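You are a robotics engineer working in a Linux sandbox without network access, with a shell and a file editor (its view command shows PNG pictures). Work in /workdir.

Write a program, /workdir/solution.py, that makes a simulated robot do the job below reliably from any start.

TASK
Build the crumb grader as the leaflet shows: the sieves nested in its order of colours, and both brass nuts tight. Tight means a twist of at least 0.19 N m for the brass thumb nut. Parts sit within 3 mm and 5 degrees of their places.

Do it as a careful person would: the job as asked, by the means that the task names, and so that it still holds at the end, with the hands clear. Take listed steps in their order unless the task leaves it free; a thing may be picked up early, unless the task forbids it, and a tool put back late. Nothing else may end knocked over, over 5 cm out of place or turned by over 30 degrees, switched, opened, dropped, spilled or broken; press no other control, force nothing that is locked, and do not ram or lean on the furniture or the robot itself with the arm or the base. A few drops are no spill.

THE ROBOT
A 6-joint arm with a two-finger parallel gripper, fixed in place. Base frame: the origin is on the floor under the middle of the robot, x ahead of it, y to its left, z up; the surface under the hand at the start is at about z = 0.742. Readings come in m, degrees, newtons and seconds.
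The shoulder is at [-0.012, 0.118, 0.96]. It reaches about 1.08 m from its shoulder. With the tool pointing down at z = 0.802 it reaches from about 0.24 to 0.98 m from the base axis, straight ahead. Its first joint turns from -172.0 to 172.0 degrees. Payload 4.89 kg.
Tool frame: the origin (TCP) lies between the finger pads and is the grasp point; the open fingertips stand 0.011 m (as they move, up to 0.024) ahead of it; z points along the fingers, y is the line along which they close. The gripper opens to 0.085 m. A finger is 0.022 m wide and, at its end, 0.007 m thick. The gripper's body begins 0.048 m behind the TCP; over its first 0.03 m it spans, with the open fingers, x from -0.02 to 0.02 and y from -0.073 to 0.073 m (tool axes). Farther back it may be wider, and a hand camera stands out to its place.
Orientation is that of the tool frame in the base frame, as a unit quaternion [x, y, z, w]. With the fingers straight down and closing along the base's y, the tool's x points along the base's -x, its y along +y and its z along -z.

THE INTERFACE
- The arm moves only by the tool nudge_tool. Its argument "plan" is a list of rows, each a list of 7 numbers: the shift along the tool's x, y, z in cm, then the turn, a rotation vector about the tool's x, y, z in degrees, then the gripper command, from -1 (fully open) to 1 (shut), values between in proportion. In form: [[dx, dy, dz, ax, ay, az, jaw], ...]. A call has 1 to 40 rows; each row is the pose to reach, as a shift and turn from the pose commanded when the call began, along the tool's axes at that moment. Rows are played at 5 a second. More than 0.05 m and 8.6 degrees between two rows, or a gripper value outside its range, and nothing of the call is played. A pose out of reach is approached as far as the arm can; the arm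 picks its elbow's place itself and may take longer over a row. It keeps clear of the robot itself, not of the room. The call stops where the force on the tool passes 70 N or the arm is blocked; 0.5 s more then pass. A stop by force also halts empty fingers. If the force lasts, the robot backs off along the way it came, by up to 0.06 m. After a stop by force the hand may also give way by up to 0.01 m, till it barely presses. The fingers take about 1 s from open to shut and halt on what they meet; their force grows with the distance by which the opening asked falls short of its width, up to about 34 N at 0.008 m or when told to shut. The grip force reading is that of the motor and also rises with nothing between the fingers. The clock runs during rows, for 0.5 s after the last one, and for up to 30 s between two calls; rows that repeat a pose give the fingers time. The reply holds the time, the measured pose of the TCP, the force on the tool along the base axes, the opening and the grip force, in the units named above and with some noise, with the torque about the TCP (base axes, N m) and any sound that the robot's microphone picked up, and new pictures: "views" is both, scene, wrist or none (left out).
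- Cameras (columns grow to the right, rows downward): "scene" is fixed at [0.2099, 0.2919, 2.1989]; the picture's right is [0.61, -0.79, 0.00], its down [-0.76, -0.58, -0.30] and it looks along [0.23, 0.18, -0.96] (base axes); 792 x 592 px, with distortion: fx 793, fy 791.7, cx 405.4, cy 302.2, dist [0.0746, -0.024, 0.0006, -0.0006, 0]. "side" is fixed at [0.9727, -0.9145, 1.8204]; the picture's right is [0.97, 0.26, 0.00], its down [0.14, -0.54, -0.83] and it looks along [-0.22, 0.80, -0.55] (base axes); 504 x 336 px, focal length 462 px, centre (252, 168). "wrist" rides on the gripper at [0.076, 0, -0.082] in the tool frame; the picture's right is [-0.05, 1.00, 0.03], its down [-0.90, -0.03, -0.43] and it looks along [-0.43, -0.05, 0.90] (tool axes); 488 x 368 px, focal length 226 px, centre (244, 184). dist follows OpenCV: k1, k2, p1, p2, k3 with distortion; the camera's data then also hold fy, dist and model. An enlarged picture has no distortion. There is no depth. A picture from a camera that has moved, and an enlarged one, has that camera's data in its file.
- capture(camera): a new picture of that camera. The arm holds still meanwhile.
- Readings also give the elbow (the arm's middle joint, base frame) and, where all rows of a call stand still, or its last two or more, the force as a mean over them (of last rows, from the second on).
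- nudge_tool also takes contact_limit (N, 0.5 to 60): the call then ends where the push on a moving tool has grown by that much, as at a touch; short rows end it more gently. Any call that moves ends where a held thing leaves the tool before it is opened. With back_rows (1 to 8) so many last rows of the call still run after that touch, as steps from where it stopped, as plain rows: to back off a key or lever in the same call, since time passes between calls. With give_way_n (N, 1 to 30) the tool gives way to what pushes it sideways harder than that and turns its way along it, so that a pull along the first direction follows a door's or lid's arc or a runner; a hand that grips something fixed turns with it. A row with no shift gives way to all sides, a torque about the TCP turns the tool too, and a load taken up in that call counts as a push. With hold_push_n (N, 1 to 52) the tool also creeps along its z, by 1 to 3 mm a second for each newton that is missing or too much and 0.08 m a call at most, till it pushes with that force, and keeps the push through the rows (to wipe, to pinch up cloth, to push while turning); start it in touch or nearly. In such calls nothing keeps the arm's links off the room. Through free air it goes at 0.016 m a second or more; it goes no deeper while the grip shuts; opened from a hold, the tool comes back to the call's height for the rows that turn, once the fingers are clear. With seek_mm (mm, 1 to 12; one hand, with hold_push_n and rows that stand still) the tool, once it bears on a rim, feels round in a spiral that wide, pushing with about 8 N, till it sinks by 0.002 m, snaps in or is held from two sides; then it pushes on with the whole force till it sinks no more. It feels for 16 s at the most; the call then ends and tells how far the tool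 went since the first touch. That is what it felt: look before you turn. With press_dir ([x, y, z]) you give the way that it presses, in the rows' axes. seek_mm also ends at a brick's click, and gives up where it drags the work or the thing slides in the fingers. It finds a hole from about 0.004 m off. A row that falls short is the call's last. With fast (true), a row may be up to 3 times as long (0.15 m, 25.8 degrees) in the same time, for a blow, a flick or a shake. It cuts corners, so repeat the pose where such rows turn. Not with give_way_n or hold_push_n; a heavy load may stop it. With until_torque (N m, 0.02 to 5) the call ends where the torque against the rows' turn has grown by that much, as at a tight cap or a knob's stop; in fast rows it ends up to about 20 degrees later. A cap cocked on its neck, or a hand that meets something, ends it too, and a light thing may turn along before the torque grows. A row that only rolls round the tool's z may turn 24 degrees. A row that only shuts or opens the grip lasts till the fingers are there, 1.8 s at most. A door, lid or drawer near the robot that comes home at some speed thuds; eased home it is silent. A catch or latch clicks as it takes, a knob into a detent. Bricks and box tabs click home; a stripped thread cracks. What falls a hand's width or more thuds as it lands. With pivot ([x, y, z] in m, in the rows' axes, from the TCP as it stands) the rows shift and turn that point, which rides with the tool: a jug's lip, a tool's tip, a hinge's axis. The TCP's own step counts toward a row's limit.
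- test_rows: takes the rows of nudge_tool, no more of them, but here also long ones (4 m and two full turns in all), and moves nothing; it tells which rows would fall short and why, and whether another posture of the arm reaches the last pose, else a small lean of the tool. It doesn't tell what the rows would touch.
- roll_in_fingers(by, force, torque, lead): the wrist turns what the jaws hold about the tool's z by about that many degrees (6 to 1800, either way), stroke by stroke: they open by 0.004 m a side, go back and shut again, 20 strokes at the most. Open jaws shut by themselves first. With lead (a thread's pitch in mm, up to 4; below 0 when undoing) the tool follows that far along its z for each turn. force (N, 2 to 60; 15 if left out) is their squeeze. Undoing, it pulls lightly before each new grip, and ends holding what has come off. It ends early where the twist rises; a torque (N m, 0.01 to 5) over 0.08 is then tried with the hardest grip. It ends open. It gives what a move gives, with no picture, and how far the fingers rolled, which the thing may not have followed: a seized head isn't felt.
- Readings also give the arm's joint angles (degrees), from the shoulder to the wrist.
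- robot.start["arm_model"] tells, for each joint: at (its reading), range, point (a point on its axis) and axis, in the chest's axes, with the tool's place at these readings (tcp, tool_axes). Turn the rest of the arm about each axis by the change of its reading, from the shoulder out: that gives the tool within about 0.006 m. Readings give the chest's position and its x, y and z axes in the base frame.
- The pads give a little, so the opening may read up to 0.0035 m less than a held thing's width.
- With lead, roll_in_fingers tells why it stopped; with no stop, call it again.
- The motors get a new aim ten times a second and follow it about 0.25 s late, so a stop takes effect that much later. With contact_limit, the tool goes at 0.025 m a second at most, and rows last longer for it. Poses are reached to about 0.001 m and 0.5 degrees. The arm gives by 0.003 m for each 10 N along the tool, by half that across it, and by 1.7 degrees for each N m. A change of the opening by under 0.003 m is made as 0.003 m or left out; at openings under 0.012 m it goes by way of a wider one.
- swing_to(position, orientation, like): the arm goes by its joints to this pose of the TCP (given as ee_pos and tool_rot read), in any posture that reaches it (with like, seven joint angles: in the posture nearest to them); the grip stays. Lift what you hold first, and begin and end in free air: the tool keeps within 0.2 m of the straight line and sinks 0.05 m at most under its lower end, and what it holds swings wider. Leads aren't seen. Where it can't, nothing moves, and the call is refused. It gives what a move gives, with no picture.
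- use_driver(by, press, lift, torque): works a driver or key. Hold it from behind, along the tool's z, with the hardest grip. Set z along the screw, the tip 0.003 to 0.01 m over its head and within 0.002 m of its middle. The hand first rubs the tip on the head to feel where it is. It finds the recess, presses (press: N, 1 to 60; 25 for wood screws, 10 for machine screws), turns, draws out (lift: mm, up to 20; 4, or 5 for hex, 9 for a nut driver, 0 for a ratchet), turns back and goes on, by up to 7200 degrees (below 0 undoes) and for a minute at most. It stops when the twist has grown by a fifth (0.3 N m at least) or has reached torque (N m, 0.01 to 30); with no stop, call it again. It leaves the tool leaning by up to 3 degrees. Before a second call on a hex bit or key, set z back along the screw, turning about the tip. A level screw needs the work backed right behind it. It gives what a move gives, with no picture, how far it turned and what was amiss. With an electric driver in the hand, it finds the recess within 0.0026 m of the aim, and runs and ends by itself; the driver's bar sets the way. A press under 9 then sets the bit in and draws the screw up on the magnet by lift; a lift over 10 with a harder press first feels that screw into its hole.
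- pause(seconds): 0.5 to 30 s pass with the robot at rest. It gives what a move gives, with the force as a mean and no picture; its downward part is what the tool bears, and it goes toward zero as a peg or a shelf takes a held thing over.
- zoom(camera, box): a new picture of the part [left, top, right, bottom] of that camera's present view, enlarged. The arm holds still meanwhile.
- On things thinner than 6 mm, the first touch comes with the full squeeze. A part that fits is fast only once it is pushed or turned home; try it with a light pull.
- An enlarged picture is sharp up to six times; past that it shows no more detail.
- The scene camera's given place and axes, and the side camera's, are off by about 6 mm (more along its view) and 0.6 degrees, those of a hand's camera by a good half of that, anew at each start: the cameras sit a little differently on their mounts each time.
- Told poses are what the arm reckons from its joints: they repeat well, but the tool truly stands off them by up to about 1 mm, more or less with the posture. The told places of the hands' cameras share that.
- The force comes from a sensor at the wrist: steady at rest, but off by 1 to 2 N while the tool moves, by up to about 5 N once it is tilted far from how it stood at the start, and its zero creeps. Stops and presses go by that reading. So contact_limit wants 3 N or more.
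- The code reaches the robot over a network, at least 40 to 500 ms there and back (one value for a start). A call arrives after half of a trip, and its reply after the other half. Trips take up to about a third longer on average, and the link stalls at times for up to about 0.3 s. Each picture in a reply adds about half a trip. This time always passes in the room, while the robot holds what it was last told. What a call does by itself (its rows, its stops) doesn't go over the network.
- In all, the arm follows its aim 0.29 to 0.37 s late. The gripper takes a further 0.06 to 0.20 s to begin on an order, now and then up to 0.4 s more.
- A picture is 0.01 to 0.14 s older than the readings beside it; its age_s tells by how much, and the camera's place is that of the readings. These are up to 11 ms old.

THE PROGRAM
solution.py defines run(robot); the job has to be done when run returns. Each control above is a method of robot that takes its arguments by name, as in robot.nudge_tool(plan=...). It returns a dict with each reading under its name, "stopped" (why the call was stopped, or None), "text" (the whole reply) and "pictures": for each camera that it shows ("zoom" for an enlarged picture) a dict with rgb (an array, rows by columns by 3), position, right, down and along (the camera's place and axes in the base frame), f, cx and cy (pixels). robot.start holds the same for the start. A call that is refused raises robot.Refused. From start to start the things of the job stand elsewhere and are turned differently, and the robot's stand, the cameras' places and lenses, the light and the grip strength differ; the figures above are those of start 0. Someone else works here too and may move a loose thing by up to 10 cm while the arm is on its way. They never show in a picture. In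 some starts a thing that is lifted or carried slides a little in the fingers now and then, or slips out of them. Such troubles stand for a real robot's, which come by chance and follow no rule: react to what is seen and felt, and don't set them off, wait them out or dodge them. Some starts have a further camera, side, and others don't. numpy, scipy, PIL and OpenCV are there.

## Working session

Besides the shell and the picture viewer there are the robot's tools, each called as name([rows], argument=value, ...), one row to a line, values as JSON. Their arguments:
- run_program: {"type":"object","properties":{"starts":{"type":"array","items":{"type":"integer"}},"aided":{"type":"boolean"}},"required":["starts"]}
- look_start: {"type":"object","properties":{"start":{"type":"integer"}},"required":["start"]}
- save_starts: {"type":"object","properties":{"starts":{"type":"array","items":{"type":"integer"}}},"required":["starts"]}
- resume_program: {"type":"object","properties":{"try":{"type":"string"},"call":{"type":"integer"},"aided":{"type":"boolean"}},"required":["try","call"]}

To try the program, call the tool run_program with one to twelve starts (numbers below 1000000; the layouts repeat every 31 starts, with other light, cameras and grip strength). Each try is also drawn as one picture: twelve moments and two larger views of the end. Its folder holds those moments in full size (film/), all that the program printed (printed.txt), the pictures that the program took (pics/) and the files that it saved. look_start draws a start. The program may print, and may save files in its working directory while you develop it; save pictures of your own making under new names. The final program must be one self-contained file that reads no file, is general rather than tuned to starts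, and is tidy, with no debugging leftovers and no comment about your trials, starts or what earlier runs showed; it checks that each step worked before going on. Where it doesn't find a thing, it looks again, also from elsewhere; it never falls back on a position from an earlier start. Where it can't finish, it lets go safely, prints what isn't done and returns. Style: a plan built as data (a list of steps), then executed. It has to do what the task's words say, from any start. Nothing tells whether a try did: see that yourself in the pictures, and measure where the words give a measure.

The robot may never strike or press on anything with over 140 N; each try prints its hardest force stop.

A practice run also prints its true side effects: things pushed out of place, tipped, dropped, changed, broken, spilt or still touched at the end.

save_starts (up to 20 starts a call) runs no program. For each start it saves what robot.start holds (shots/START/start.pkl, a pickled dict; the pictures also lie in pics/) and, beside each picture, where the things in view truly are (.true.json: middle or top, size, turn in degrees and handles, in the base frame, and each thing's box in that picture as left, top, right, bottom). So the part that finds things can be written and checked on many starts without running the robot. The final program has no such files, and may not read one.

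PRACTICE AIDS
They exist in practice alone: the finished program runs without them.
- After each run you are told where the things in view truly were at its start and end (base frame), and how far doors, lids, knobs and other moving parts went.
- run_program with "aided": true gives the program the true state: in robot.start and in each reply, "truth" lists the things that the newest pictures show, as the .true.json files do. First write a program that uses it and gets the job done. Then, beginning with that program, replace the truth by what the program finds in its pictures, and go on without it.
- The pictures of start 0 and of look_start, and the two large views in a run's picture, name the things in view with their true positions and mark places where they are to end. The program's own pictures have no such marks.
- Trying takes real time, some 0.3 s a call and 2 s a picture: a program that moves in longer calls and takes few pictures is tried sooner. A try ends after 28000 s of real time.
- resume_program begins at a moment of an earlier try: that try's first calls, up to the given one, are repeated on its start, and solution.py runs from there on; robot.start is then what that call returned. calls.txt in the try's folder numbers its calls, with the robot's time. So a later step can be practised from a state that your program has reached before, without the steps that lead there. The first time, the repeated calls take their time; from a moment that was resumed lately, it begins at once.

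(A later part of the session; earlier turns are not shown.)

```bash
cd /workdir && cat build.sh && wc -l src/*.py && cat src/00_head.py src/10_kin.py src/20_view.py
```

```text
#!/bin/bash
# build.sh [dev [resume.py]]
cd /workdir; cat src/*.py > solution.py
if [ "$1" = dev ]; then python3 - <<'PY'
d=open('/workdir/dbg.py').read().replace("exec(open('/workdir/dbg_hooks.py').read())",open('/workdir/dbg_hooks.py').read())
open('/workdir/solution.py','a').write(d)
PY
[ -n "$2" ] && cat $2 >> solution.py
else python3 -c "s=open('/workdir/solution.py').read().rstrip()+'\n';open('/workdir/solution.py','w').write(s)"; fi
python3 -m py_compile solution.py && wc -l solution.py
   87 src/00_head.py
   61 src/10_kin.py
  238 src/20_view.py
  119 src/25_search.py
  248 src/30_shapes.py
  154 src/40_hand.py
  107 src/50_route.py
  297 src/60_survey.py
  316 src/65_job.py
   56 src/70_plan.py
 1683 total
"""Builds the crumb grader: pan, four sieves in the leaflet's order, lid, clamp bar and two tight nuts."""
import contextlib
import copy
import heapq
import itertools
from dataclasses import dataclass

import cv2
import numpy as np
from scipy.optimize import least_squares
from scipy.spatial.transform import Rotation

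UP = np.array([0.0, 0.0, 1.0])
TABLE_HEIGHT = 0.742  # as the task gives it; measured before anything is touched
LIFT = 0.045


class Trouble(Exception):
    """A step did not work out."""


# ---------------------------------------------------------------- frames (4 x 4 matrices)

def frame(place=(0, 0, 0), turn=(0, 0, 0)):
    """The frame at a place, turned by a rotation vector in degrees."""
    out = np.eye(4)
    out[:3, :3] = cv2.Rodrigues(np.radians(np.asarray(turn, float)))[0]
    out[:3, 3] = place
    return out


def scaled(size):
    return np.diag([size, size, size, 1.0])


def inverse(pose):
    out = np.eye(4)
    out[:3, :3] = pose[:3, :3].T
    out[:3, 3] = -pose[:3, :3].T @ pose[:3, 3]
    return out


def carry(pose, points):
    """Points given in a frame (or in each of a stack of frames), in that frame's parent."""
    origin = pose[:3, 3] if pose.ndim == 2 else pose[:, None, :3, 3]
    return np.asarray(points, float) @ np.swapaxes(pose[..., :3, :3], -1, -2) + origin


def shifted(pose, by):
    out = pose.copy()
    out[:3, 3] += by
    return out


def turn_of(pose):
    return Rotation.from_matrix(pose[:3, :3]).as_rotvec(degrees=True)


def norm(vector):
    return np.linalg.norm(vector, axis=-1)


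def unit(vector):
    return vector / np.maximum(norm(vector), 1e-12)[..., None]


def heading(vector):
    return np.degrees(np.arctan2(vector[1], vector[0]))


def angle_between(a, b):
    return np.degrees(np.arccos(np.clip(unit(a) @ unit(b), -1, 1)))


def pointing_down(place, yaw, lean=0.0, tip=0.0):
    """A tool pose with x toward the heading yaw, then leant about its y and tipped about its x."""
    return frame(place, (0, 0, yaw)) @ frame(turn=(180, 0, 0)) @ frame(turn=(0, lean, 0)) @ frame(turn=(tip, 0, 0))


def between(start, end, step=0.02, swing=6.0):
    """Poses on the straight way from start (left out) to end."""
    change = inverse(start) @ end
    shift, turn = change[:3, 3], turn_of(change)
    count = int(max(1, np.ceil(norm(shift) / step), np.ceil(norm(turn) / swing)))
    return [start @ frame(shift * k / count, turn * k / count) for k in range(1, count + 1)]


# ---------------------------------------------------------------- the arm's kinematics

class Arm:
    """Closed-form kinematics, elbow up. Joints: base, shoulder, elbow, three of the wrist (degrees)."""

    def __init__(self, start):
        model = start["arm_model"]
        base, shoulder, _, elbow, wrist, cross, flange = np.array(model["point"])
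        sideways = np.array(model["axis"][1])
        self.base = base + start["chest position"]
        self.shoulder_side = (shoulder - base) @ sideways
        self.elbow_side = (elbow - base) @ sideways
        self.tool_side = (cross - base) @ sideways
        self.upper = norm(elbow - base - self.elbow_side * sideways)
        self.fore = norm(wrist - elbow)
        self.ahead = abs((flange - cross) @ model["axis"][5])
        self.hand = (model["tcp"] - cross) @ model["axis"][6]
        self.limits = np.delete(np.array(model["range"]), 2, axis=0) + [4, -4]
        self.limits[2] = 14, 148
        self.limits[4] = 35, 145

    def joints(self, pose):
        """The joint angles for a tool pose, or None where it is out of reach."""
        centre = pose[:3, 3] - self.hand * pose[:3, 2] - self.base
        radius = norm(centre[:2])
        if radius < 0.27:
            return None
        swing = np.arctan2(centre[1], centre[0]) - np.arcsin(self.tool_side / radius)
        plane = np.array([[np.cos(swing), np.sin(swing), 0], [-np.sin(swing), np.cos(swing), 0], UP])
        x, y, z = (plane @ pose[:3, :3]).T
        link = unit(np.array([-z[2], 0, z[0]]))
        out, _, high = plane @ centre - self.ahead * link
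        bend = (out ** 2 + high ** 2 - self.upper ** 2 - self.fore ** 2) / (2 * self.upper * self.fore)
        if abs(bend) > 1:
            return None
        elbow = np.arccos(bend)
        shoulder = np.arctan2(out, high) - np.arctan2(self.fore * np.sin(elbow), self.upper + self.fore * bend)
        pitch = np.arctan2(-link[2], link[0])
        angles = np.degrees([swing, shoulder, elbow, shoulder + elbow - pitch,
                             np.arccos(np.clip(z[1], -1, 1)), np.arctan2(y @ link, -x @ link)])
        return angles if np.all((angles > self.limits[:, 0]) & (angles < self.limits[:, 1])) else None

    def chain(self, angles):
        """The tool pose and the corners of the arm's links for these joint angles."""
        swing, shoulder, elbow, wrist, side, roll = np.radians(angles)
        out, across = np.array([np.cos(swing), np.sin(swing), 0]), np.array([-np.sin(swing), np.cos(swing), 0])
        pitch = shoulder + elbow - wrist
        upper = self.base + self.upper * (np.sin(shoulder) * out + np.cos(shoulder) * UP)
        fore = upper + self.fore * (np.sin(shoulder + elbow) * out + np.cos(shoulder + elbow) * UP)
        link = np.cos(pitch) * out - np.sin(pitch) * UP
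        under = -np.sin(pitch) * out - np.cos(pitch) * UP
        z = np.sin(side) * under + np.cos(side) * across
        y = np.sin(side) * across - np.cos(side) * under
        centre = fore + self.tool_side * across + self.ahead * link
        pose = np.eye(4)
        pose[:3] = np.c_[np.sin(roll) * y - np.cos(roll) * link, np.cos(roll) * y + np.sin(roll) * link,
                         z, centre + self.hand * z]
        return pose, [upper + self.shoulder_side * across, upper + self.elbow_side * across,
                      fore + self.elbow_side * across, fore + self.tool_side * across, centre]


# ---------------------------------------------------------------- pictures, and fitting shapes to their edges

def camera_pose(picture):
    pose = np.eye(4)
    left, _, right = np.linalg.svd(np.c_[picture["right"], picture["down"], picture["along"]])
    pose[:3] = np.c_[left @ right, picture["position"]]
    return pose


def sample(image, pixels):
    """Bilinear values of an image at an array of (column, row) pairs."""
    flat = np.asarray(pixels, np.float32).reshape(-1, 2)
    padded = np.pad(flat, ((0, -len(flat) % 512 or 512), (0, 0))).reshape(-1, 512, 2)
    values = cv2.remap(image, padded, None, cv2.INTER_LINEAR, borderMode=cv2.BORDER_REPLICATE)
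    return values.reshape(-1, *image.shape[2:])[:len(flat)].reshape(*np.shape(pixels)[:-1], *image.shape[2:])


class View:
    """A picture with its camera. Screens are (pose, solids) pairs that hide what lies behind them."""

    def __init__(self, picture, screens=()):
        self.rgb = picture["rgb"]
        self.pose = camera_pose(picture)
        self.focal = np.array([picture["f"], picture.get("fy", picture["f"])])
        self.centre = np.array([picture["cx"], picture["cy"]]) - 0.5
        self.distortion = picture.get("dist")
        self.size = np.array(self.rgb.shape[1::-1])
        self.screens = list(screens)
        self.tone = cv2.GaussianBlur(np.log(self.rgb.astype(np.float32) + 60), (0, 0), 0.7)

    @property
    def eye(self):
        return self.pose[:3, 3]

    def distort(self, flat):
        if self.distortion is None:
            return flat
        k1, k2, p1, p2, k3 = self.distortion
        x, y = flat[..., 0], flat[..., 1]
        r = np.minimum(x * x + y * y, 1.6)
        skew = np.stack([2 * p1 * x * y + p2 * (r + 2 * x * x), p1 * (r + 2 * y * y) + 2 * p2 * x * y], -1)
        return flat * (1 + r * (k1 + r * (k2 + r * k3)))[..., None] + skew

    def project(self, points):
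        local = (points - self.eye) @ self.pose[:3, :3]
        return self.distort(local[..., :2] / np.maximum(local[..., 2:], 1e-3)) * self.focal + self.centre

    def rays(self, pixels):
        seen = flat = (np.asarray(pixels, float) - self.centre) / self.focal
        for _ in range(8):
            flat = flat + seen - self.distort(flat)
        return unit(flat @ self.pose[:3, :2].T + self.pose[:3, 2])

    def at_height(self, pixels, height):
        rays = self.rays(pixels)
        return self.eye + rays * (height - self.eye[2]) / np.minimum(rays[..., 2:], -0.05)

    def shows(self, points, border=2):
        pixels = self.project(points)
        shown = np.all((pixels > border) & (pixels < self.size - 1 - border), axis=-1)
        for pose, solids in self.screens:
            back = inverse(pose)
            shown &= ~hidden(solids, carry(back, points), carry(back, self.eye))
        return shown

    def pixel_size(self, point):
        return (point - self.eye) @ self.pose[:3, 2] / self.focal[0]


@dataclass
class Tube:
    """An upright cylinder, hollow up to the radius inner."""
    outer: float
    low: float
    high: float
    inner: float = 0.0
    x: float = 0.0

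    def crosses(self, points, way):
        rise = np.where(abs(way[..., 2]) < 1e-9, 1e-9, way[..., 2])
        ends = (self.low - points[..., 2]) / rise, (self.high - points[..., 2]) / rise
        first, last = np.maximum(np.minimum(*ends), 0), np.minimum(np.maximum(*ends), 1)
        flat, run = points[..., :2] - [self.x, 0], way[..., :2]
        nearest = np.clip(-np.sum(flat * run, -1) / np.maximum(np.sum(run * run, -1), 1e-12), first, last)
        near, entry, leave = (norm(flat + run * t[..., None]) for t in (nearest, first, last))
        return (first < last) & (near < self.outer) & (np.maximum(entry, leave) > self.inner)

    def distance(self, points):
        radius = np.hypot(points[..., 0] - self.x, points[..., 1])
        side = np.maximum(radius - self.outer, self.inner - radius) if self.inner else radius - self.outer
        over = np.maximum(points[..., 2] - self.high, self.low - points[..., 2])
        return np.hypot(np.maximum(side, 0), np.maximum(over, 0)) + np.minimum(np.maximum(side, over), 0)


@dataclass
class Box:
    low: tuple
    high: tuple

    def crosses(self, points, way):
        way = np.where(abs(way) < 1e-9, 1e-9, way)
        ends = (self.low - points) / way, (self.high - points) / way
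        return np.maximum(np.minimum(*ends).max(-1), 0) < np.minimum(np.maximum(*ends).min(-1), 1)

    def distance(self, points):
        over = np.maximum(self.low - points, points - self.high)
        return norm(np.maximum(over, 0)) + np.minimum(over.max(-1), 0)


def rod(start, end, radius):
    """A cylinder round the line between two points and a radius beyond each, as a (pose, solids) pair."""
    axis = unit(end - start)
    across = unit(np.cross(axis, np.eye(3)[np.argmin(abs(axis))]))
    pose = np.eye(4)
    pose[:3] = np.c_[across, np.cross(axis, across), axis, start]
    return pose, [Tube(radius, -radius, norm(end - start) + radius)]


def hidden(solids, points, eye):
    way = eye - points
    out = np.zeros(points.shape[:-1], bool)
    for solid in solids:
        out |= solid.crosses(points, way)
    return out


# An edge sample is a row: place (3), direction (3), outward side (3), shade, weight. Shade is +1 where the
# outward side looks lighter, -1 where it looks darker and 0 where either may be.

def edge_rows(places, directions, outward, shade=0, weight=1.0):
    rows = np.empty((len(places), 11))
    rows[:, :3], rows[:, 3:6], rows[:, 6:9], rows[:, 9], rows[:, 10] = places, directions, outward, shade, weight
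    return rows


def in_outline(rows, eye, face):
    """Those samples of the edge of a top (face +1) or bottom (face -1) that lie on the thing's outline."""
    way = eye - rows[:, :3]
    return rows[(np.sum(way * rows[:, 6:9], 1) > 0) != (way[:, 2] * face > 0)]


def circle(radius, height, x=0.0, hole=False, count=72, **look):
    turn = (np.arange(count) + 0.5) * 2 * np.pi / count
    spoke = np.c_[np.cos(turn), np.sin(turn), 0 * turn]
    return edge_rows(spoke * radius + [x, 0, height], np.cross(UP, spoke), -spoke if hole else spoke, **look)


def rectangle(half_length, half_width, height, spacing=0.005, **look):
    sides = []
    for sign, (half, off, along, across) in itertools.product(
            (1, -1), ((half_length, half_width, *np.eye(3)[:2]), (half_width, half_length, *np.eye(3)[1::-1]))):
        steps = np.linspace(0.003 - half, half - 0.003, int(2 * round(half, 2) / spacing))
        sides.append(edge_rows(steps[:, None] * along + sign * off * across + height * UP, along, sign * across, **look))
    return np.vstack(sides)


def flanks(radius, low, high, eye, x=0.0, count=10, **look):
    """The two outline sides of an upright cylinder."""
    way = eye[:2] - [x, 0]
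    spread = np.arccos(radius / max(norm(way), radius))
    sides = []
    for turn in np.arctan2(way[1], way[0]) + np.array([spread, -spread]):
        spoke = np.array([np.cos(turn), np.sin(turn), 0])
        places = spoke * radius + [x, 0, 0] + np.linspace(low, high, count)[:, None] * UP
        sides.append(edge_rows(places, UP, spoke, **look))
    return np.vstack(sides)[:2 * count if norm(way) > 2 * radius else 0]


def visible_edges(view, shape, pose):
    """The edge samples of a shape that the view shows. The pose may hold a scale."""
    eye = np.linalg.solve(pose, np.r_[view.eye, 1])[:3]
    rows = shape.edges(eye)
    clear = rows[:, :3] + 0.0003 * rows[:, 6:9] + 0.0006 * unit(eye - rows[:, :3])
    return rows[~hidden(shape.solids, clear, eye) & view.shows(carry(pose, rows[:, :3]))]


def edge_pixels(view, rows, pose):
    """Where edge samples fall in the view, and their normals there, toward the outward side."""
    pixels, along, outward = (view.project(carry(pose, rows[:, :3] + 1e-4 * step))
                              for step in (0, rows[:, 3:6], rows[:, 6:9]))
    normals = unit(along - pixels)[..., ::-1] * [1, -1]
    return pixels, normals * np.where(np.sum(normals * (outward - pixels), -1, keepdims=True) < 0, -1, 1)


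def edge_strength(change, shade):
    """How strong a change of colour is as an edge of the given shade."""
    return norm(change) * (change.sum(-1) * shade >= 0)


def find_edges(view, rows, pose, reach):
    """For each sample the strongest near edge along its normal: pixel, normal and weight (0 for none)."""
    pixels, normals = edge_pixels(view, rows, pose)
    offsets = np.arange(-np.ceil(reach) - 1.5, np.ceil(reach) + 1.6, 0.5)
    line = pixels[:, None] + offsets[:, None] * normals[:, None]
    beside = (normals[:, ::-1] * [1, -1])[:, None]
    tones = sum(sample(view.tone, line + step * beside) for step in (-1.5, 0, 1.5)) / 3
    strength = edge_strength(tones[:, 2:] - tones[:, :-2], rows[:, 9:10])
    before, middle, after = strength[:, :-2], strength[:, 1:-1], strength[:, 2:]
    peaks = np.where((middle >= before) & (middle >= after), middle, 0)
    best = np.argmax(np.minimum(peaks, 0.06 + 0.2 * peaks) * np.exp(-1.5 * (offsets[2:-2] / reach) ** 2), axis=1)
    before, middle, after = (values[np.arange(len(rows)), best] for values in (before, peaks, after))
    offset = offsets[2:-2][best] + np.clip(0.25 * (after - before) / np.maximum(2 * middle - before - after, 1e-6), -0.3, 0.3)
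    return pixels + offset[:, None] * normals, normals, np.clip((middle - 0.012) / 0.03, 0, 1) * rows[:, 10]


def fit_edges(views, shape, arrange, values, leeway, reaches=(6, 4, 2.5, 2)):
    """Changes the values, by about their leeway at most, till the shape's edges lie on those in the views.

    arrange(values) gives the shape's pose for each view. Returns the values and the share of edges that fit.
    """
    first = values = np.array(values, float)
    share = 0.0
    for reach in reaches:
        found = []
        for view, pose in zip(views, arrange(values)):
            rows = visible_edges(view, shape, pose)
            found.append((view, rows, *find_edges(view, rows, pose, reach)))
        expected = sum(rows[:, 10].sum() for _, rows, *_ in found)
        if expected < 10:
            return values, 0.0
        weights = np.concatenate([entry[-1] for entry in found])

        def misses(trial):
            return np.concatenate([np.sum((view.project(carry(pose, rows[:, :3])) - pixels) * normals, 1)
                                   for (view, rows, pixels, normals, _), pose in zip(found, arrange(trial))])

        steps = 1e-3 * np.array(leeway, float)
        miss = misses(values)
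        slopes = np.array([(misses(values + step) - miss) * 1e3 for step in np.diag(steps)]).T
        for softness in reach * np.array([1, 0.5, 0.25, 0.25]):
            trust = slopes.T * (weights / (1 + (miss / softness) ** 2))
            values = values - leeway * np.linalg.solve(trust @ slopes + np.eye(len(values)),
                                                       trust @ miss + (values - first) / leeway)
            miss = misses(values)
        share = np.sum(weights * (abs(miss) < 1.2)) / expected
    return values, share
```

```bash
cd /workdir && cat src/25_search.py src/30_shapes.py src/40_hand.py
```

```text
def best_pose(view, shape, pose, trials, blur):
    """Of the trial poses round a pose, the one with most of the view's edges under the shape's own."""
    rows = visible_edges(view, shape, pose)
    if len(rows) < 10:
        return pose
    blur = max(blur / view.pixel_size(carry(pose, rows[:, :3].mean(0))), 0.7)
    tone = cv2.GaussianBlur(view.tone, (0, 0), blur)
    scores = []
    for batch in np.array_split(np.array(trials), 1 + len(trials) // 500):
        pixels, normals = edge_pixels(view, rows, batch)
        across, along = (sample(tone, pixels + blur * way) - sample(tone, pixels - blur * way)
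                         for way in (normals, normals[..., ::-1] * [1, -1]))
        strength = np.maximum(edge_strength(across, rows[:, 9]) - norm(along), 0)
        scores.extend(strength / (strength + 0.06) @ rows[:, 10])
    return trials[int(np.argmax(scores))]


def spread(half, step):
    return np.arange(-round(half / step), round(half / step) + 1) * step


def scan(view, shape, centre, half, count):
    """Level poses, within half of the centre, where the view has edges like the shape's outline; best first."""
    cell, outline = shape.cell, shape.outline
    margin = int(norm(outline[:, :2]).max() / cell) + 2
    steps = spread(half + margin * cell, cell)
    grid = np.stack([*np.meshgrid(steps, steps), np.full((len(steps),) * 2, outline[0, 2])], -1) + centre
    blur = 0.35 * cell / max(view.pixel_size(centre), 1e-4)
    top = sample(cv2.GaussianBlur(view.tone, (0, 0), blur), view.project(grid))
    shown = cv2.resize(view.shows(grid[::3, ::3]).astype(np.float32), top.shape[:2]) > 0.99
    by_x, by_y = (cv2.Sobel(top, -1, *order, scale=0.25) for order in ((1, 0), (0, 1)))
    changes = [by_x * float(np.cos(turn)) + by_y * float(np.sin(turn)) for turn in np.arange(12) * np.pi / 12]
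    sizes = [np.sqrt(cv2.transform(change * change, np.ones((1, 3)))) for change in changes]
    evidence = {}
    for way, change in enumerate(changes):
        strength = np.maximum(sizes[way] - 1.5 * sizes[way - 6] - 0.015, 0)
        lighter = cv2.transform(change, np.ones((1, 3)))
        for shade in {sign * value for value in outline[:, 9] for sign in (1, -1)}:
            votes = cv2.dilate(strength / (strength + 0.08) * (lighter * shade >= 0), np.ones((3, 3)))
            evidence[way, shade] = np.where(shown, votes, np.float32(0.2))
    side = len(steps) - 2 * margin
    best, best_yaw = np.zeros((side, side), np.float32), np.zeros((side, side))
    for yaw in shape.yaws:
        turned = frame(turn=(0, 0, yaw))
        score = np.zeros_like(best)
        for place, outward, shade in zip(carry(turned, outline[:, :3]), carry(turned, outline[:, 6:9]), outline[:, 9]):
            flip, way = divmod(round(heading(outward) / 15) % 24, 12)
            column, row = np.round(place[:2] / cell).astype(int) + margin
            score += evidence[way, -shade if flip else shade][row:row + side, column:column + side]
        best_yaw[score > best] = yaw
        best = np.maximum(best, score)
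    best = cv2.GaussianBlur(best, (0, 0), 0.8) / len(outline)
    poses = []
    while len(poses) < count and best.max() > 0.22:
        row, column = np.unravel_index(np.argmax(best), best.shape)
        poses.append(frame(centre + [steps[column + margin], steps[row + margin], 0], (0, 0, best_yaw[row, column])))
        cv2.circle(best, (int(column), int(row)), max(margin // 3, 4), 0, -1)
    return poses


def fit_level(view, shape, pose, stretch=0.0):
    """Refines the place and heading of a thing that stands level; also gives the share of edges that fit.

    The stretch is the share by which it may look larger or smaller than its shape says.
    """
    step = max(0.0007, 0.7 * view.pixel_size(pose[:3, 3]))
    shifts, turns = spread(6 * step, step), (spread(3, 1) if len(shape.yaws) > 1 else [0])
    for size_step in (0.015, 1)[stretch == 0:]:
        trials = [pose @ frame((x, y, 0), (0, 0, turn)) @ scaled(size) for x in shifts for y in shifts
                  for size in 1 + spread(stretch, size_step) for turn in (turns if size_step == 1 else [0])]
        pose = best_pose(view, shape, pose, trials, 0.6 * step)

    def arrange(values):
        return [pose @ frame((*values[:2], 0), (0, 0, values[2])) @ scaled(1 + values[3])]

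    values, share = fit_edges([view], shape, arrange, np.zeros(4), [0.003, 0.003, 2, stretch + 1e-5], (3, 2, 2))
    pose = arrange(values)[0]
    return pose @ scaled(1 / norm(pose[:3, 0])), share


def find(view, shape, centre, half, count=3, stretch=0.0):
    """The poses at which the view shows such a thing standing on the level of the centre; best first."""
    fits = [fit_level(view, shape, pose, stretch) for pose in scan(view, shape, np.asarray(centre), half, count)]
    poses = []
    for pose, share in sorted(fits, key=lambda fit: -fit[1]):
        whole = view.shows(carry(pose, shape.outline[:, :3])).mean() > 0.55
        new = all(norm(pose[:3, 3] - other[:3, 3]) > shape.radius for other in poses)
        if share > 0.66 and whole and new and shape.looks_right(view, pose):
            poses.append(pose)
    return poses


HUES = {"red": 2, "yellow": 44, "green": 132, "blue": 219}


def colours_at(view, points):
    """The name of the colour at each point that the view shows; "grey" where it is pale."""
    every = view.rgb[::4, ::4].reshape(-1, 3) + 8.0
    tints = every / every.mean(1, keepdims=True)
    plain = tints[np.ptp(tints, axis=1) < 0.35]
    cast = np.median(plain, axis=0) if len(plain) > 50 else 1
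    rgb = (sample(view.rgb, view.project(points)) + 8.0) / cast
    hue, saturation, _ = cv2.cvtColor(rgb[None].astype(np.float32), cv2.COLOR_RGB2HSV)[0].T
    off = abs((hue[:, None] - list(HUES.values()) + 180) % 360 - 180)
    names = np.where((saturation > 0.22) & (off.min(1) < 40), np.array(list(HUES))[off.argmin(1)], "grey")
    return names[view.shows(points)]


def colour_share(view, pose, rows, colour):
    names = colours_at(view, carry(pose, rows[:, :3]))
    return np.sum(names == colour) / max(len(names), 1)


def lightness(view, pose, rows):
    points = carry(pose, rows[:, :3])
    tones = sample(view.tone, view.project(points))[view.shows(points)]
    return np.median(tones.mean(1)) if len(tones) else np.nan


# ---------------------------------------------------------------- the things
# Each has its origin under its middle. Sizes are in mm at scale 1; the scale is measured on the stand.

class Stand:
    cell, yaws = 0.002, range(0, 180, 4)

    def __init__(self, scale):
        self.mm = mm = scale / 1000
        self.radius, self.plate, self.height = 115 * mm, 18 * mm, 166.5 * mm
        self.posts = 70 * mm, -70 * mm
        self.solids = [Box((-94.5 * mm, -64.5 * mm, 0), (94.5 * mm, 64.5 * mm, 17.5 * mm)),
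                       Tube(54 * mm, 0, 23.5 * mm, 50 * mm)] + [Tube(4 * mm, 0, 165.5 * mm, x=x) for x in self.posts]
        self.outline = np.vstack([circle(54.5 * mm, 20 * mm, count=20, shade=1),
                                  circle(49 * mm, 20 * mm, hole=True, count=20, shade=1),
                                  rectangle(95 * mm, 65 * mm, 20 * mm, 0.02, shade=-1)])

    def edges(self, eye):
        mm = self.mm
        rows = [in_outline(circle(radius * mm, height * mm, hole=hole, shade=1), eye, face)
                for radius, hole in ((54.35, False), (49.7, True)) for height, face in ((23.8, 1), (18, -1))]
        rows.append(in_outline(rectangle(94.75 * mm, 64.65 * mm, 17.5 * mm, shade=-1, weight=0.5), eye, 1))
        for x in self.posts:
            rows += [flanks(3.95 * mm, 32 * mm, 150 * mm, eye, x, count=16, weight=0.6),
                     circle(3 * mm, self.height, x, count=16)]
        return np.vstack(rows)

    def looks_right(self, view, pose):
        plate, table = (rectangle(x * self.mm, y * self.mm, self.plate) for x, y in ((88, 60), (115, 85)))
        return lightness(view, pose, plate) > lightness(view, pose, table) + 0.1


class Leaflet:
    """A sheet that leans back over a flat foot; its origin is under the middle of its lower edge."""
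    cell, yaws = 0.006, range(0, 360, 3)
    SLANT, ASPECT = 60.1, 0.72
    STEP_PANELS = ((0.67, 0.08, 0.76, 0.19), (0.91, 0.08, 0.99, 0.19), (0.19, 0.37, 0.28, 0.48), (0.43, 0.37, 0.52, 0.48))
    STACK_PANEL = (0.415, 0.785, 0.46, 0.92)

    def __init__(self, width):
        self.width = width
        self.sheet = frame((0, 0, 0.003), (self.SLANT, 0, 0))
        self.solids = []
        self.outline = edge_rows(np.linspace(-0.47, 0.47, 24)[:, None] * [width, 0, 0], [1, 0, 0], [0, -1, 0], -1)

    def edges(self, eye):
        rows = rectangle(self.width / 2, self.width * self.ASPECT / 2, 0, 0.012, shade=-1)
        rows[:, 1] += self.width * self.ASPECT / 2
        rows[:, :9] = (rows[:, :9].reshape(-1, 3) @ self.sheet[:3, :3].T).reshape(-1, 9)
        rows[:, :3] += self.sheet[:3, 3]
        return rows

    def panel(self, left, top, right, bottom, count=60):
        """A grid of points on the sheet, row by row; the bounds are shares of its width and height."""
        across, down = (axis.ravel() for axis in np.meshgrid(np.linspace(left, right, count), np.linspace(top, bottom, count)))
        return carry(self.sheet, np.c_[across - 0.5, (1 - down) * self.ASPECT, 0 * down] * self.width)

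    def bodies(self, pose):
        width = self.width
        return [(pose @ self.sheet, [Box((-width / 2, 0, -0.004), (width / 2, self.ASPECT * width, 0))]),
                (pose, [Box((-width / 2, 0, 0), (width / 2, 0.46 * width, 0.004)),
                        Box((-0.33 * width, 0.24 * width, 0), (0.33 * width, 0.44 * width, 0.44 * width))])]


class Part:
    """What the loose parts share.

    width: across the grip. gap: the opening for taking it. floor: how low the fingertips go on it.
    entry: how far it sinks into its seat. hull: balls (x, y, z, radius) that wrap it.
    turns: the headings that it may have in its seat. play: how far it may shift and turn in the fingers.
    roll: the angle of the last joint that suits it. hook: a place in it by which it can be dragged.
    """
    cell, yaws, turns, roll, hook = 0.002, (0,), range(0, 360, 10), 0, None
    play = np.array([0.008, 0.001, 0.008, 2, 20, 0.01])

    def squared(self, grip):
        """Its pose in the tool frame once the pads have shut on it and turned it flat against them."""
        return grip

    def held_well(self, grip):
        return angle_between(grip[:3, 2], -UP) < 17

    def holds(self):
        """Where it can be pinched: (cost, place, heading of the tool's x, tip angles)."""
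        return [(0, (0, 0, (self.floor + self.height) / 2), yaw, (0,)) for yaw in range(0, 360, 15)]


def balls(rows, radius):
    return np.c_[rows[:, :3], np.full(len(rows), radius)]


class Ring(Part):
    """A sieve or, in grey, the bottom pan. It is wider than the jaws open, so it is taken by its wall."""
    play = np.array([0.008, 0.0015, 0.008, 10, 15, 0.01])

    def __init__(self, scale, colour):
        self.mm = mm = scale / 1000
        self.colour = colour
        self.radius, self.height, self.entry = 51.5 * mm, 30.6 * mm, 7 * mm
        self.width, self.gap, self.floor = 0.002, 0.022, 13 * mm
        self.solids = [Tube(50.5 * mm, 7.5 * mm, self.height, 49.5 * mm), Tube(47 * mm, 0, 7 * mm)]
        self.outline = circle(51 * mm, self.height, count=32)
        self.hull = np.vstack([balls(circle(46 * mm, height * mm, count=28), 6 * mm) for height in (6, 25)]
                              + [balls(circle(22 * mm, 12 * mm, count=6), 12 * mm)])

    def edges(self, eye):
        mm = self.mm
        ledge = (9 if self.colour == "grey" else 7.3) * mm
        return np.vstack([circle(51.4 * mm, self.height), circle(49.2 * mm, self.height, hole=True),
                          circle(45.8 * mm, ledge, hole=True, weight=0.5),
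                          in_outline(circle(51.2 * mm, 7.4 * mm, weight=0.5), eye, -1)])

    def looks_right(self, view, pose):
        wall = np.vstack([circle(50 * self.mm, height * self.mm) for height in (22, 29)])
        knob, round_it = (lightness(view, pose, circle(r * self.mm, z * self.mm)) for r, z in ((5, 22), (32, 10)))
        return colour_share(view, pose, wall, self.colour) > 0.6 and (self.colour != "grey" or knob > round_it - 0.28)

    def holds(self):
        return [(0, carry(frame(turn=(0, 0, turn)), (50 * self.mm, 0, 22 * self.mm)), turn + 90 * side,
                 side * np.array([0, 8, 16, 24, 30]))
                for turn in range(0, 360, 15) for side in (1, -1)]

    def squared(self, grip):
        pinch = frame((0, 0, fingertip(self.width) - 0.008))
        return pinch @ frame(turn=(-np.degrees(np.arcsin(grip[1, 2])), 0, 0)) @ inverse(pinch) @ grip


class Lid(Part):
    def __init__(self, scale):
        self.mm = mm = scale / 1000
        self.radius, self.height, self.entry, self.top = 51.5 * mm, 32.1 * mm, 7 * mm, 10.1 * mm
        self.width, self.gap, self.floor = 20.5 * mm, 0.04, 14 * mm
        self.solids = [Tube(50.5 * mm, 0, self.top), Tube(10 * mm, 0, 30.5 * mm)]
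        self.outline = circle(51 * mm, self.top, count=32)
        self.hull = np.vstack([balls(circle(r * mm, 6 * mm, count=count), 6 * mm) for r, count in ((46, 28), (25, 8))])

    def edges(self, eye):
        mm = self.mm
        return np.vstack([circle(50.6 * mm, self.top), circle(8.5 * mm, self.height, count=24, weight=0.5),
                          in_outline(circle(10.3 * mm, self.top, count=24, shade=1), eye, -1),
                          flanks(10.3 * mm, 12 * mm, 29 * mm, eye, count=8, shade=1)])

    def looks_right(self, view, pose):
        disc = circle(32 * self.mm, self.top)
        knob = lightness(view, pose, circle(5 * self.mm, 22 * self.mm))
        return knob < lightness(view, pose, disc) - 0.28 and colour_share(view, pose, self.outline, "grey") > 0.4


class Bar(Part):
    yaws, turns, hook = range(0, 180, 3), (0, 180), (0, 0, 0.0035)
    play = np.array([0.012, 0.001, 0.005, 6, 15, 4])

    def __init__(self, scale):
        self.mm = mm = scale / 1000
        self.radius, self.height, self.entry = 87 * mm, 10 * mm, 22 * mm
        self.width, self.gap, self.floor = 38 * mm, 0.056, 0.002
        self.solids = [Box((-85 * mm, -19 * mm, 0), (85 * mm, 19 * mm, self.height))]
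        self.outline = np.vstack([rectangle(85 * mm, 19 * mm, self.height, 0.01), circle(12 * mm, self.height, count=10)])
        self.hull = balls(rectangle(80 * mm, 14 * mm, 5 * mm, 0.008), 5.5 * mm)

    def edges(self, eye):
        mm = self.mm
        return np.vstack([rectangle(85 * mm, 19 * mm, self.height, 0.004), circle(12.05 * mm, self.height, count=32),
                          in_outline(rectangle(85 * mm, 19 * mm, 0, weight=0.4), eye, -1)]
                         + [circle(4.7 * mm, self.height, x * mm, count=16) for x in (70, -70)])

    def looks_right(self, view, pose):
        face, round_it = (rectangle(x * self.mm, y * self.mm, self.height) for x, y in ((58, 14), (98, 34)))
        dark = lightness(view, pose, face) < lightness(view, pose, round_it) + 0.15
        return dark and colour_share(view, pose, face, "grey") > 0.8

    def holds(self):
        return [(abs(along) / 6, (along * self.mm, 0, 6 * self.mm), yaw, (0, 4, -4))
                for along in (0, 25, -25, 50, -50, 72, -72) for yaw in (0, 180)]

    def held_well(self, grip):
        return angle_between(grip[:3, 2], -UP) < 10 and abs(grip[0, 3]) < 0.035


class Nut(Part):
    cell, roll = 0.0015, -90

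    def __init__(self, scale):
        self.mm = mm = scale / 1000
        self.radius, self.height, self.entry, self.lead = 14 * mm, 19 * mm, 2 * mm, 1.25 * mm
        self.width, self.gap, self.floor = 27.6 * mm, 0.042, 6 * mm
        self.solids = [Tube(12.8 * mm, 7 * mm, self.height), Tube(8 * mm, 0, 7 * mm)]
        self.outline = circle(13.3 * mm, self.height, count=20)
        self.hull = np.vstack([balls(circle(8 * mm, 13 * mm, count=8), 6.5 * mm), [0, 0, 8 * mm, 8 * mm]])

    def edges(self, eye):
        mm = self.mm
        return np.vstack([circle(12.8 * mm, self.height), in_outline(circle(13.6 * mm, 7 * mm), eye, -1),
                          flanks(13.85 * mm, 9 * mm, 17 * mm, eye, count=6),
                          in_outline(circle(8 * mm, 0, count=36), eye, -1)])

    def looks_right(self, view, pose):
        inside, outside = (colour_share(view, pose, circle(r * self.mm, 16 * self.mm), "yellow") for r in (8, 24))
        return inside > 0.7 and outside < 0.35

    def held_well(self, grip):
        return angle_between(grip[:3, 2], -UP) < 3 and norm(grip[:2, 3]) < 0.0015


def leaflet_fits(view, stand_place):
    """What may be a leaflet that faces the stand: (share of its outline that fits, shape, pose)."""
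    fits = []
    guess, view = Leaflet(0.42), copy.copy(view)
    print_size = 1 + 2 * int(0.005 / view.pixel_size(stand_place) + 0.5)
    view.tone = cv2.morphologyEx(view.tone, cv2.MORPH_CLOSE, np.ones((print_size, print_size)))
    for pose in scan(view, guess, stand_place, 0.55, 24):
        if carry(inverse(pose), stand_place)[1] < 0:
            trials = [pose @ frame((x, 0, 0), (0, 0, turn)) @ scaled(size)
                      for x in spread(0.09, 0.006) for turn in spread(3, 1.5) for size in 1 + spread(0.1, 0.02)]
            fits.append(fit_leaflet(view, guess, best_pose(view, guess, pose, trials, 0.004)))
    return fits


def fit_leaflet(view, shape, pose):
    def arrange(values):
        return [pose @ frame((*values[:2], 0), (values[4], 0, values[2])) @ scaled(1 + values[3])]

    values, share = fit_edges([view], shape, arrange, np.zeros(5), [0.01, 0.01, 2, 0.03, 0.3], (8, 5, 3, 2))
    pose = arrange(values)[0]
    sheet = carry(pose, shape.panel(0, 0, 1, 1, 20))
    before = edge_rows(shape.outline[:, :3] - [0, 0.02, 0], 0, 0)
    light = lightness(view, np.eye(4), sheet) > lightness(view, pose, before) + 0.1
    size = norm(pose[:3, 0])
    return share * light * view.shows(sheet).mean(), Leaflet(shape.width * size), pose @ scaled(1 / size)


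def read_order(view, shape, pose):
    """The sieves' colours from the bottom up, where the finished stack and the steps in view agree; else None."""
    points = carry(pose, shape.panel(*shape.STACK_PANEL))
    names, heights = colours_at(view, points), points[view.shows(points), 2]
    steps = []
    for panel in shape.STEP_PANELS:
        points = carry(pose, shape.panel(*panel))
        seen = colours_at(view, points)
        colour = max(HUES, key=lambda name: np.sum(seen == name))
        steps.append(colour if len(seen) > 0.9 * len(points) and np.sum(seen == colour) > 0.015 * len(points) else None)
    if set(steps) == set(HUES):
        return steps
    if min(np.sum(names == colour) for colour in HUES) < 40:
        return None
    order = sorted(HUES, key=lambda colour: np.median(heights[names == colour]))
    return order if all(step in (None, colour) for step, colour in zip(steps, order)) else None


# ---------------------------------------------------------------- the robot

WIDE_OPEN = 0.085


def fingertip(opening):
    """How far the fingertips stand ahead of the TCP."""
    return np.sqrt(0.057 ** 2 - (opening / 2 - 0.005) ** 2) - 0.0325


def finger_balls(opening):
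    tip, side = fingertip(opening), opening / 2
    one = [(x, side + 0.0035, tip - 0.004, 0.0045) for x in (-0.007, 0, 0.007)]
    one += [(x, side + 0.0065, tip - back, 0.007) for x in (-0.005, 0.005) for back in (0.013, 0.023, 0.033)]
    return np.vstack([one, np.array(one) * [1, -1, 1, 1]])


def gripper_balls(opening):
    tip, side = fingertip(opening), opening / 2
    knuckle = np.linspace((0, side + 0.022, tip - 0.05, 0.014), (0, 0.052 + side / 4, -0.06 - side / 2, 0.014), 3)
    one = np.vstack([knuckle, (0, side + 0.008, tip - 0.047, 0.015), (0, 0.018, -0.074, 0.026)])
    middle = [(0, 0, z, 0.043) for z in (-0.12, -0.15, -0.18, -0.21, -0.27)]
    extras = [(0.084, 0, -0.096, 0.024), (0.055, 0, -0.11, 0.012), (-0.044, 0, -0.095, 0.022), (-0.044, 0, -0.113, 0.022)]
    return np.vstack([one, one * [1, -1, 1, 1], middle, extras])


def zoom_box(view, points):
    """The part of a view, of the view's own proportions, that holds the points."""
    pixels = np.clip(view.project(points), 0, view.size)
    half = view.size / 2 * np.clip(np.max(np.ptp(pixels, axis=0) / view.size), 1 / 6, 1)
    middle = np.clip((pixels.min(0) + pixels.max(0)) / 2, half, view.size - half)
    return [int(round(value)) for value in (*(middle - half), *(middle + half))]


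class Hand:
    """Moves the tool and takes pictures. Its poses are corrected by the calibration."""

    def __init__(self, robot):
        self.robot, self.reading = robot, robot.start
        self.arm = Arm(robot.start)
        self.jaw = -1.0
        self.joint_error, self.wrist_error, self.scene_error = np.zeros(6), np.eye(4), np.eye(4)
        self.mount = inverse(self.told) @ camera_pose(robot.start["pictures"]["wrist"])

    @property
    def told(self):
        return frame(self.reading["ee_pos"], Rotation.from_quat(self.reading["tool_rot"]).as_rotvec(degrees=True))

    @property
    def angles(self):
        return np.delete(self.reading["joint angles"], 2)

    @property
    def pose(self):
        return self.correction(self.angles, self.joint_error) @ self.told

    @property
    def opening(self):
        return self.reading["opening"]

    def correction(self, angles, joint_error):
        return self.arm.chain(angles + joint_error)[0] @ inverse(self.arm.chain(angles)[0])

    def play(self, poses, rest=2, **options):
        """Goes through the poses; returns why it stopped early, or None."""
        aims, angles = [], self.angles
        for pose in poses + poses[-1:] * rest:
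            solved = self.arm.joints(pose)
            angles = angles if solved is None else solved
            aims.append(inverse(self.correction(angles, self.joint_error)) @ pose)
        origin = self.told
        for batch in np.array_split(np.array(aims), -(-len(aims) // 40)):
            changes = inverse(origin) @ batch
            rows = [[float(value) for value in (*100 * change[:3, 3], *turn_of(change), self.jaw)] for change in changes]
            self.reading = self.robot.nudge_tool(plan=rows, **options)
            if self.reading["stopped"]:
                break
            origin = batch[-1]
        return self.reading["stopped"]

    def move(self, pose, step=0.015):
        """A straight move through free air."""
        stopped = self.play(between(self.pose, pose, step))
        if stopped:
            raise Trouble(stopped)

    def feel(self, pose, force, step=0.004):
        """A straight move that ends at a touch; returns how far it fell short."""
        self.play(between(self.pose, pose, step), rest=1, contact_limit=force)
        return norm(self.pose[:3, 3] - pose[:3, 3])

    def settle(self, pose):
        """Goes to a pose as exactly as the arm can."""
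        self.move(pose)
        for _ in range(6):
            miss = inverse(self.pose) @ pose
            shift, turn = miss[:3, 3], turn_of(miss)
            if norm(shift[:2]) < 0.0006 and abs(shift[2]) < 0.001 and abs(turn).max() < 0.4:
                break
            self.move(self.pose @ frame(0.6 * shift, 0.6 * turn))

    def roll(self, degrees, lead=0.0, **options):
        """Rolls about the tool's z, advancing by the lead for each turn; returns why it stopped early, or None."""
        if abs(degrees) < 1:
            return None
        turns = np.linspace(0, degrees, 2 + int(abs(degrees) / 20))[1:].tolist()
        self.reading = self.robot.nudge_tool(plan=[[0, 0, lead * turn / 3.6, 0, 0, turn, self.jaw] for turn in turns], **options)
        return self.reading["stopped"]

    def open_to(self, opening):
        self.jaw = float(1 - 2 * min(opening, WIDE_OPEN) / WIDE_OPEN)
        self.reading = self.robot.nudge_tool(plan=[[0, 0, 0, 0, 0, 0, self.jaw]] * 3)

    def fingers_screen(self):
        tip, side = fingertip(self.opening) + 0.001, self.opening / 2 - 0.0003
        solids = [Box((-0.021, -0.075, -0.1), (0.021, 0.075, -0.047))]
        for half, reach, ahead in ((0.012, 0.01, tip), (0.009, 0.016, tip - 0.006), (0.02, 0.045, tip - 0.036)):
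            solids += [Box((-half, side, -0.06), (half, side + reach, ahead)),
                       Box((-half, -side - reach, -0.06), (half, -side, ahead))]
        return self.pose, solids

    def arm_screens(self):
        pose, corners = self.arm.chain(self.angles)
        corners = [self.arm.base, *corners, carry(pose, (0, 0, -0.1))]
        links = [rod(*link) for link in zip(corners, corners[1:], (0.09, 0.08, 0.058, 0.064, 0.064, 0.058))]
        return links + [rod(*carry(pose, [(0, -0.04, -0.04), (0, 0.04, -0.04)]), 0.065),
                        rod(*carry(pose, [(-0.03, 0, -0.1), (0.08, 0, -0.1)]), 0.035)]

    def picture(self, camera, pose, points):
        if points is None:
            return self.robot.capture(camera=camera)["pictures"][camera]
        whole = View(self.robot.start["pictures"][camera])
        whole.pose = pose
        return self.robot.zoom(camera=camera, box=zoom_box(whole, points))["pictures"]["zoom"]

    def wrist_view(self, points=None):
        """A view from the hand, enlarged round the points if any are given."""
        view = View(self.picture("wrist", self.pose @ self.mount @ self.wrist_error, points), [self.fingers_screen()])
        view.pose = self.correction(self.angles, self.joint_error) @ view.pose @ self.wrist_error
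        return view

    def scene_view(self, points=None):
        pose = camera_pose(self.robot.start["pictures"]["scene"]) @ self.scene_error
        view = View(self.picture("scene", pose, points), self.arm_screens())
        view.pose = pose
        return view

    def looking_at(self, point, distance, roll, lean=0.0, aside=14.0):
        """The pose that has a point so far ahead of the hand's camera, clear of the fingers in its picture."""
        pose = pointing_down((0, 0, 0), heading(point - self.arm.base) + 169 - roll, lean)
        sight = self.mount[:3, 3] + distance * np.array([-np.sin(np.radians(aside)), 0, np.cos(np.radians(aside))])
        return shifted(pose, point - carry(pose, sight))
```

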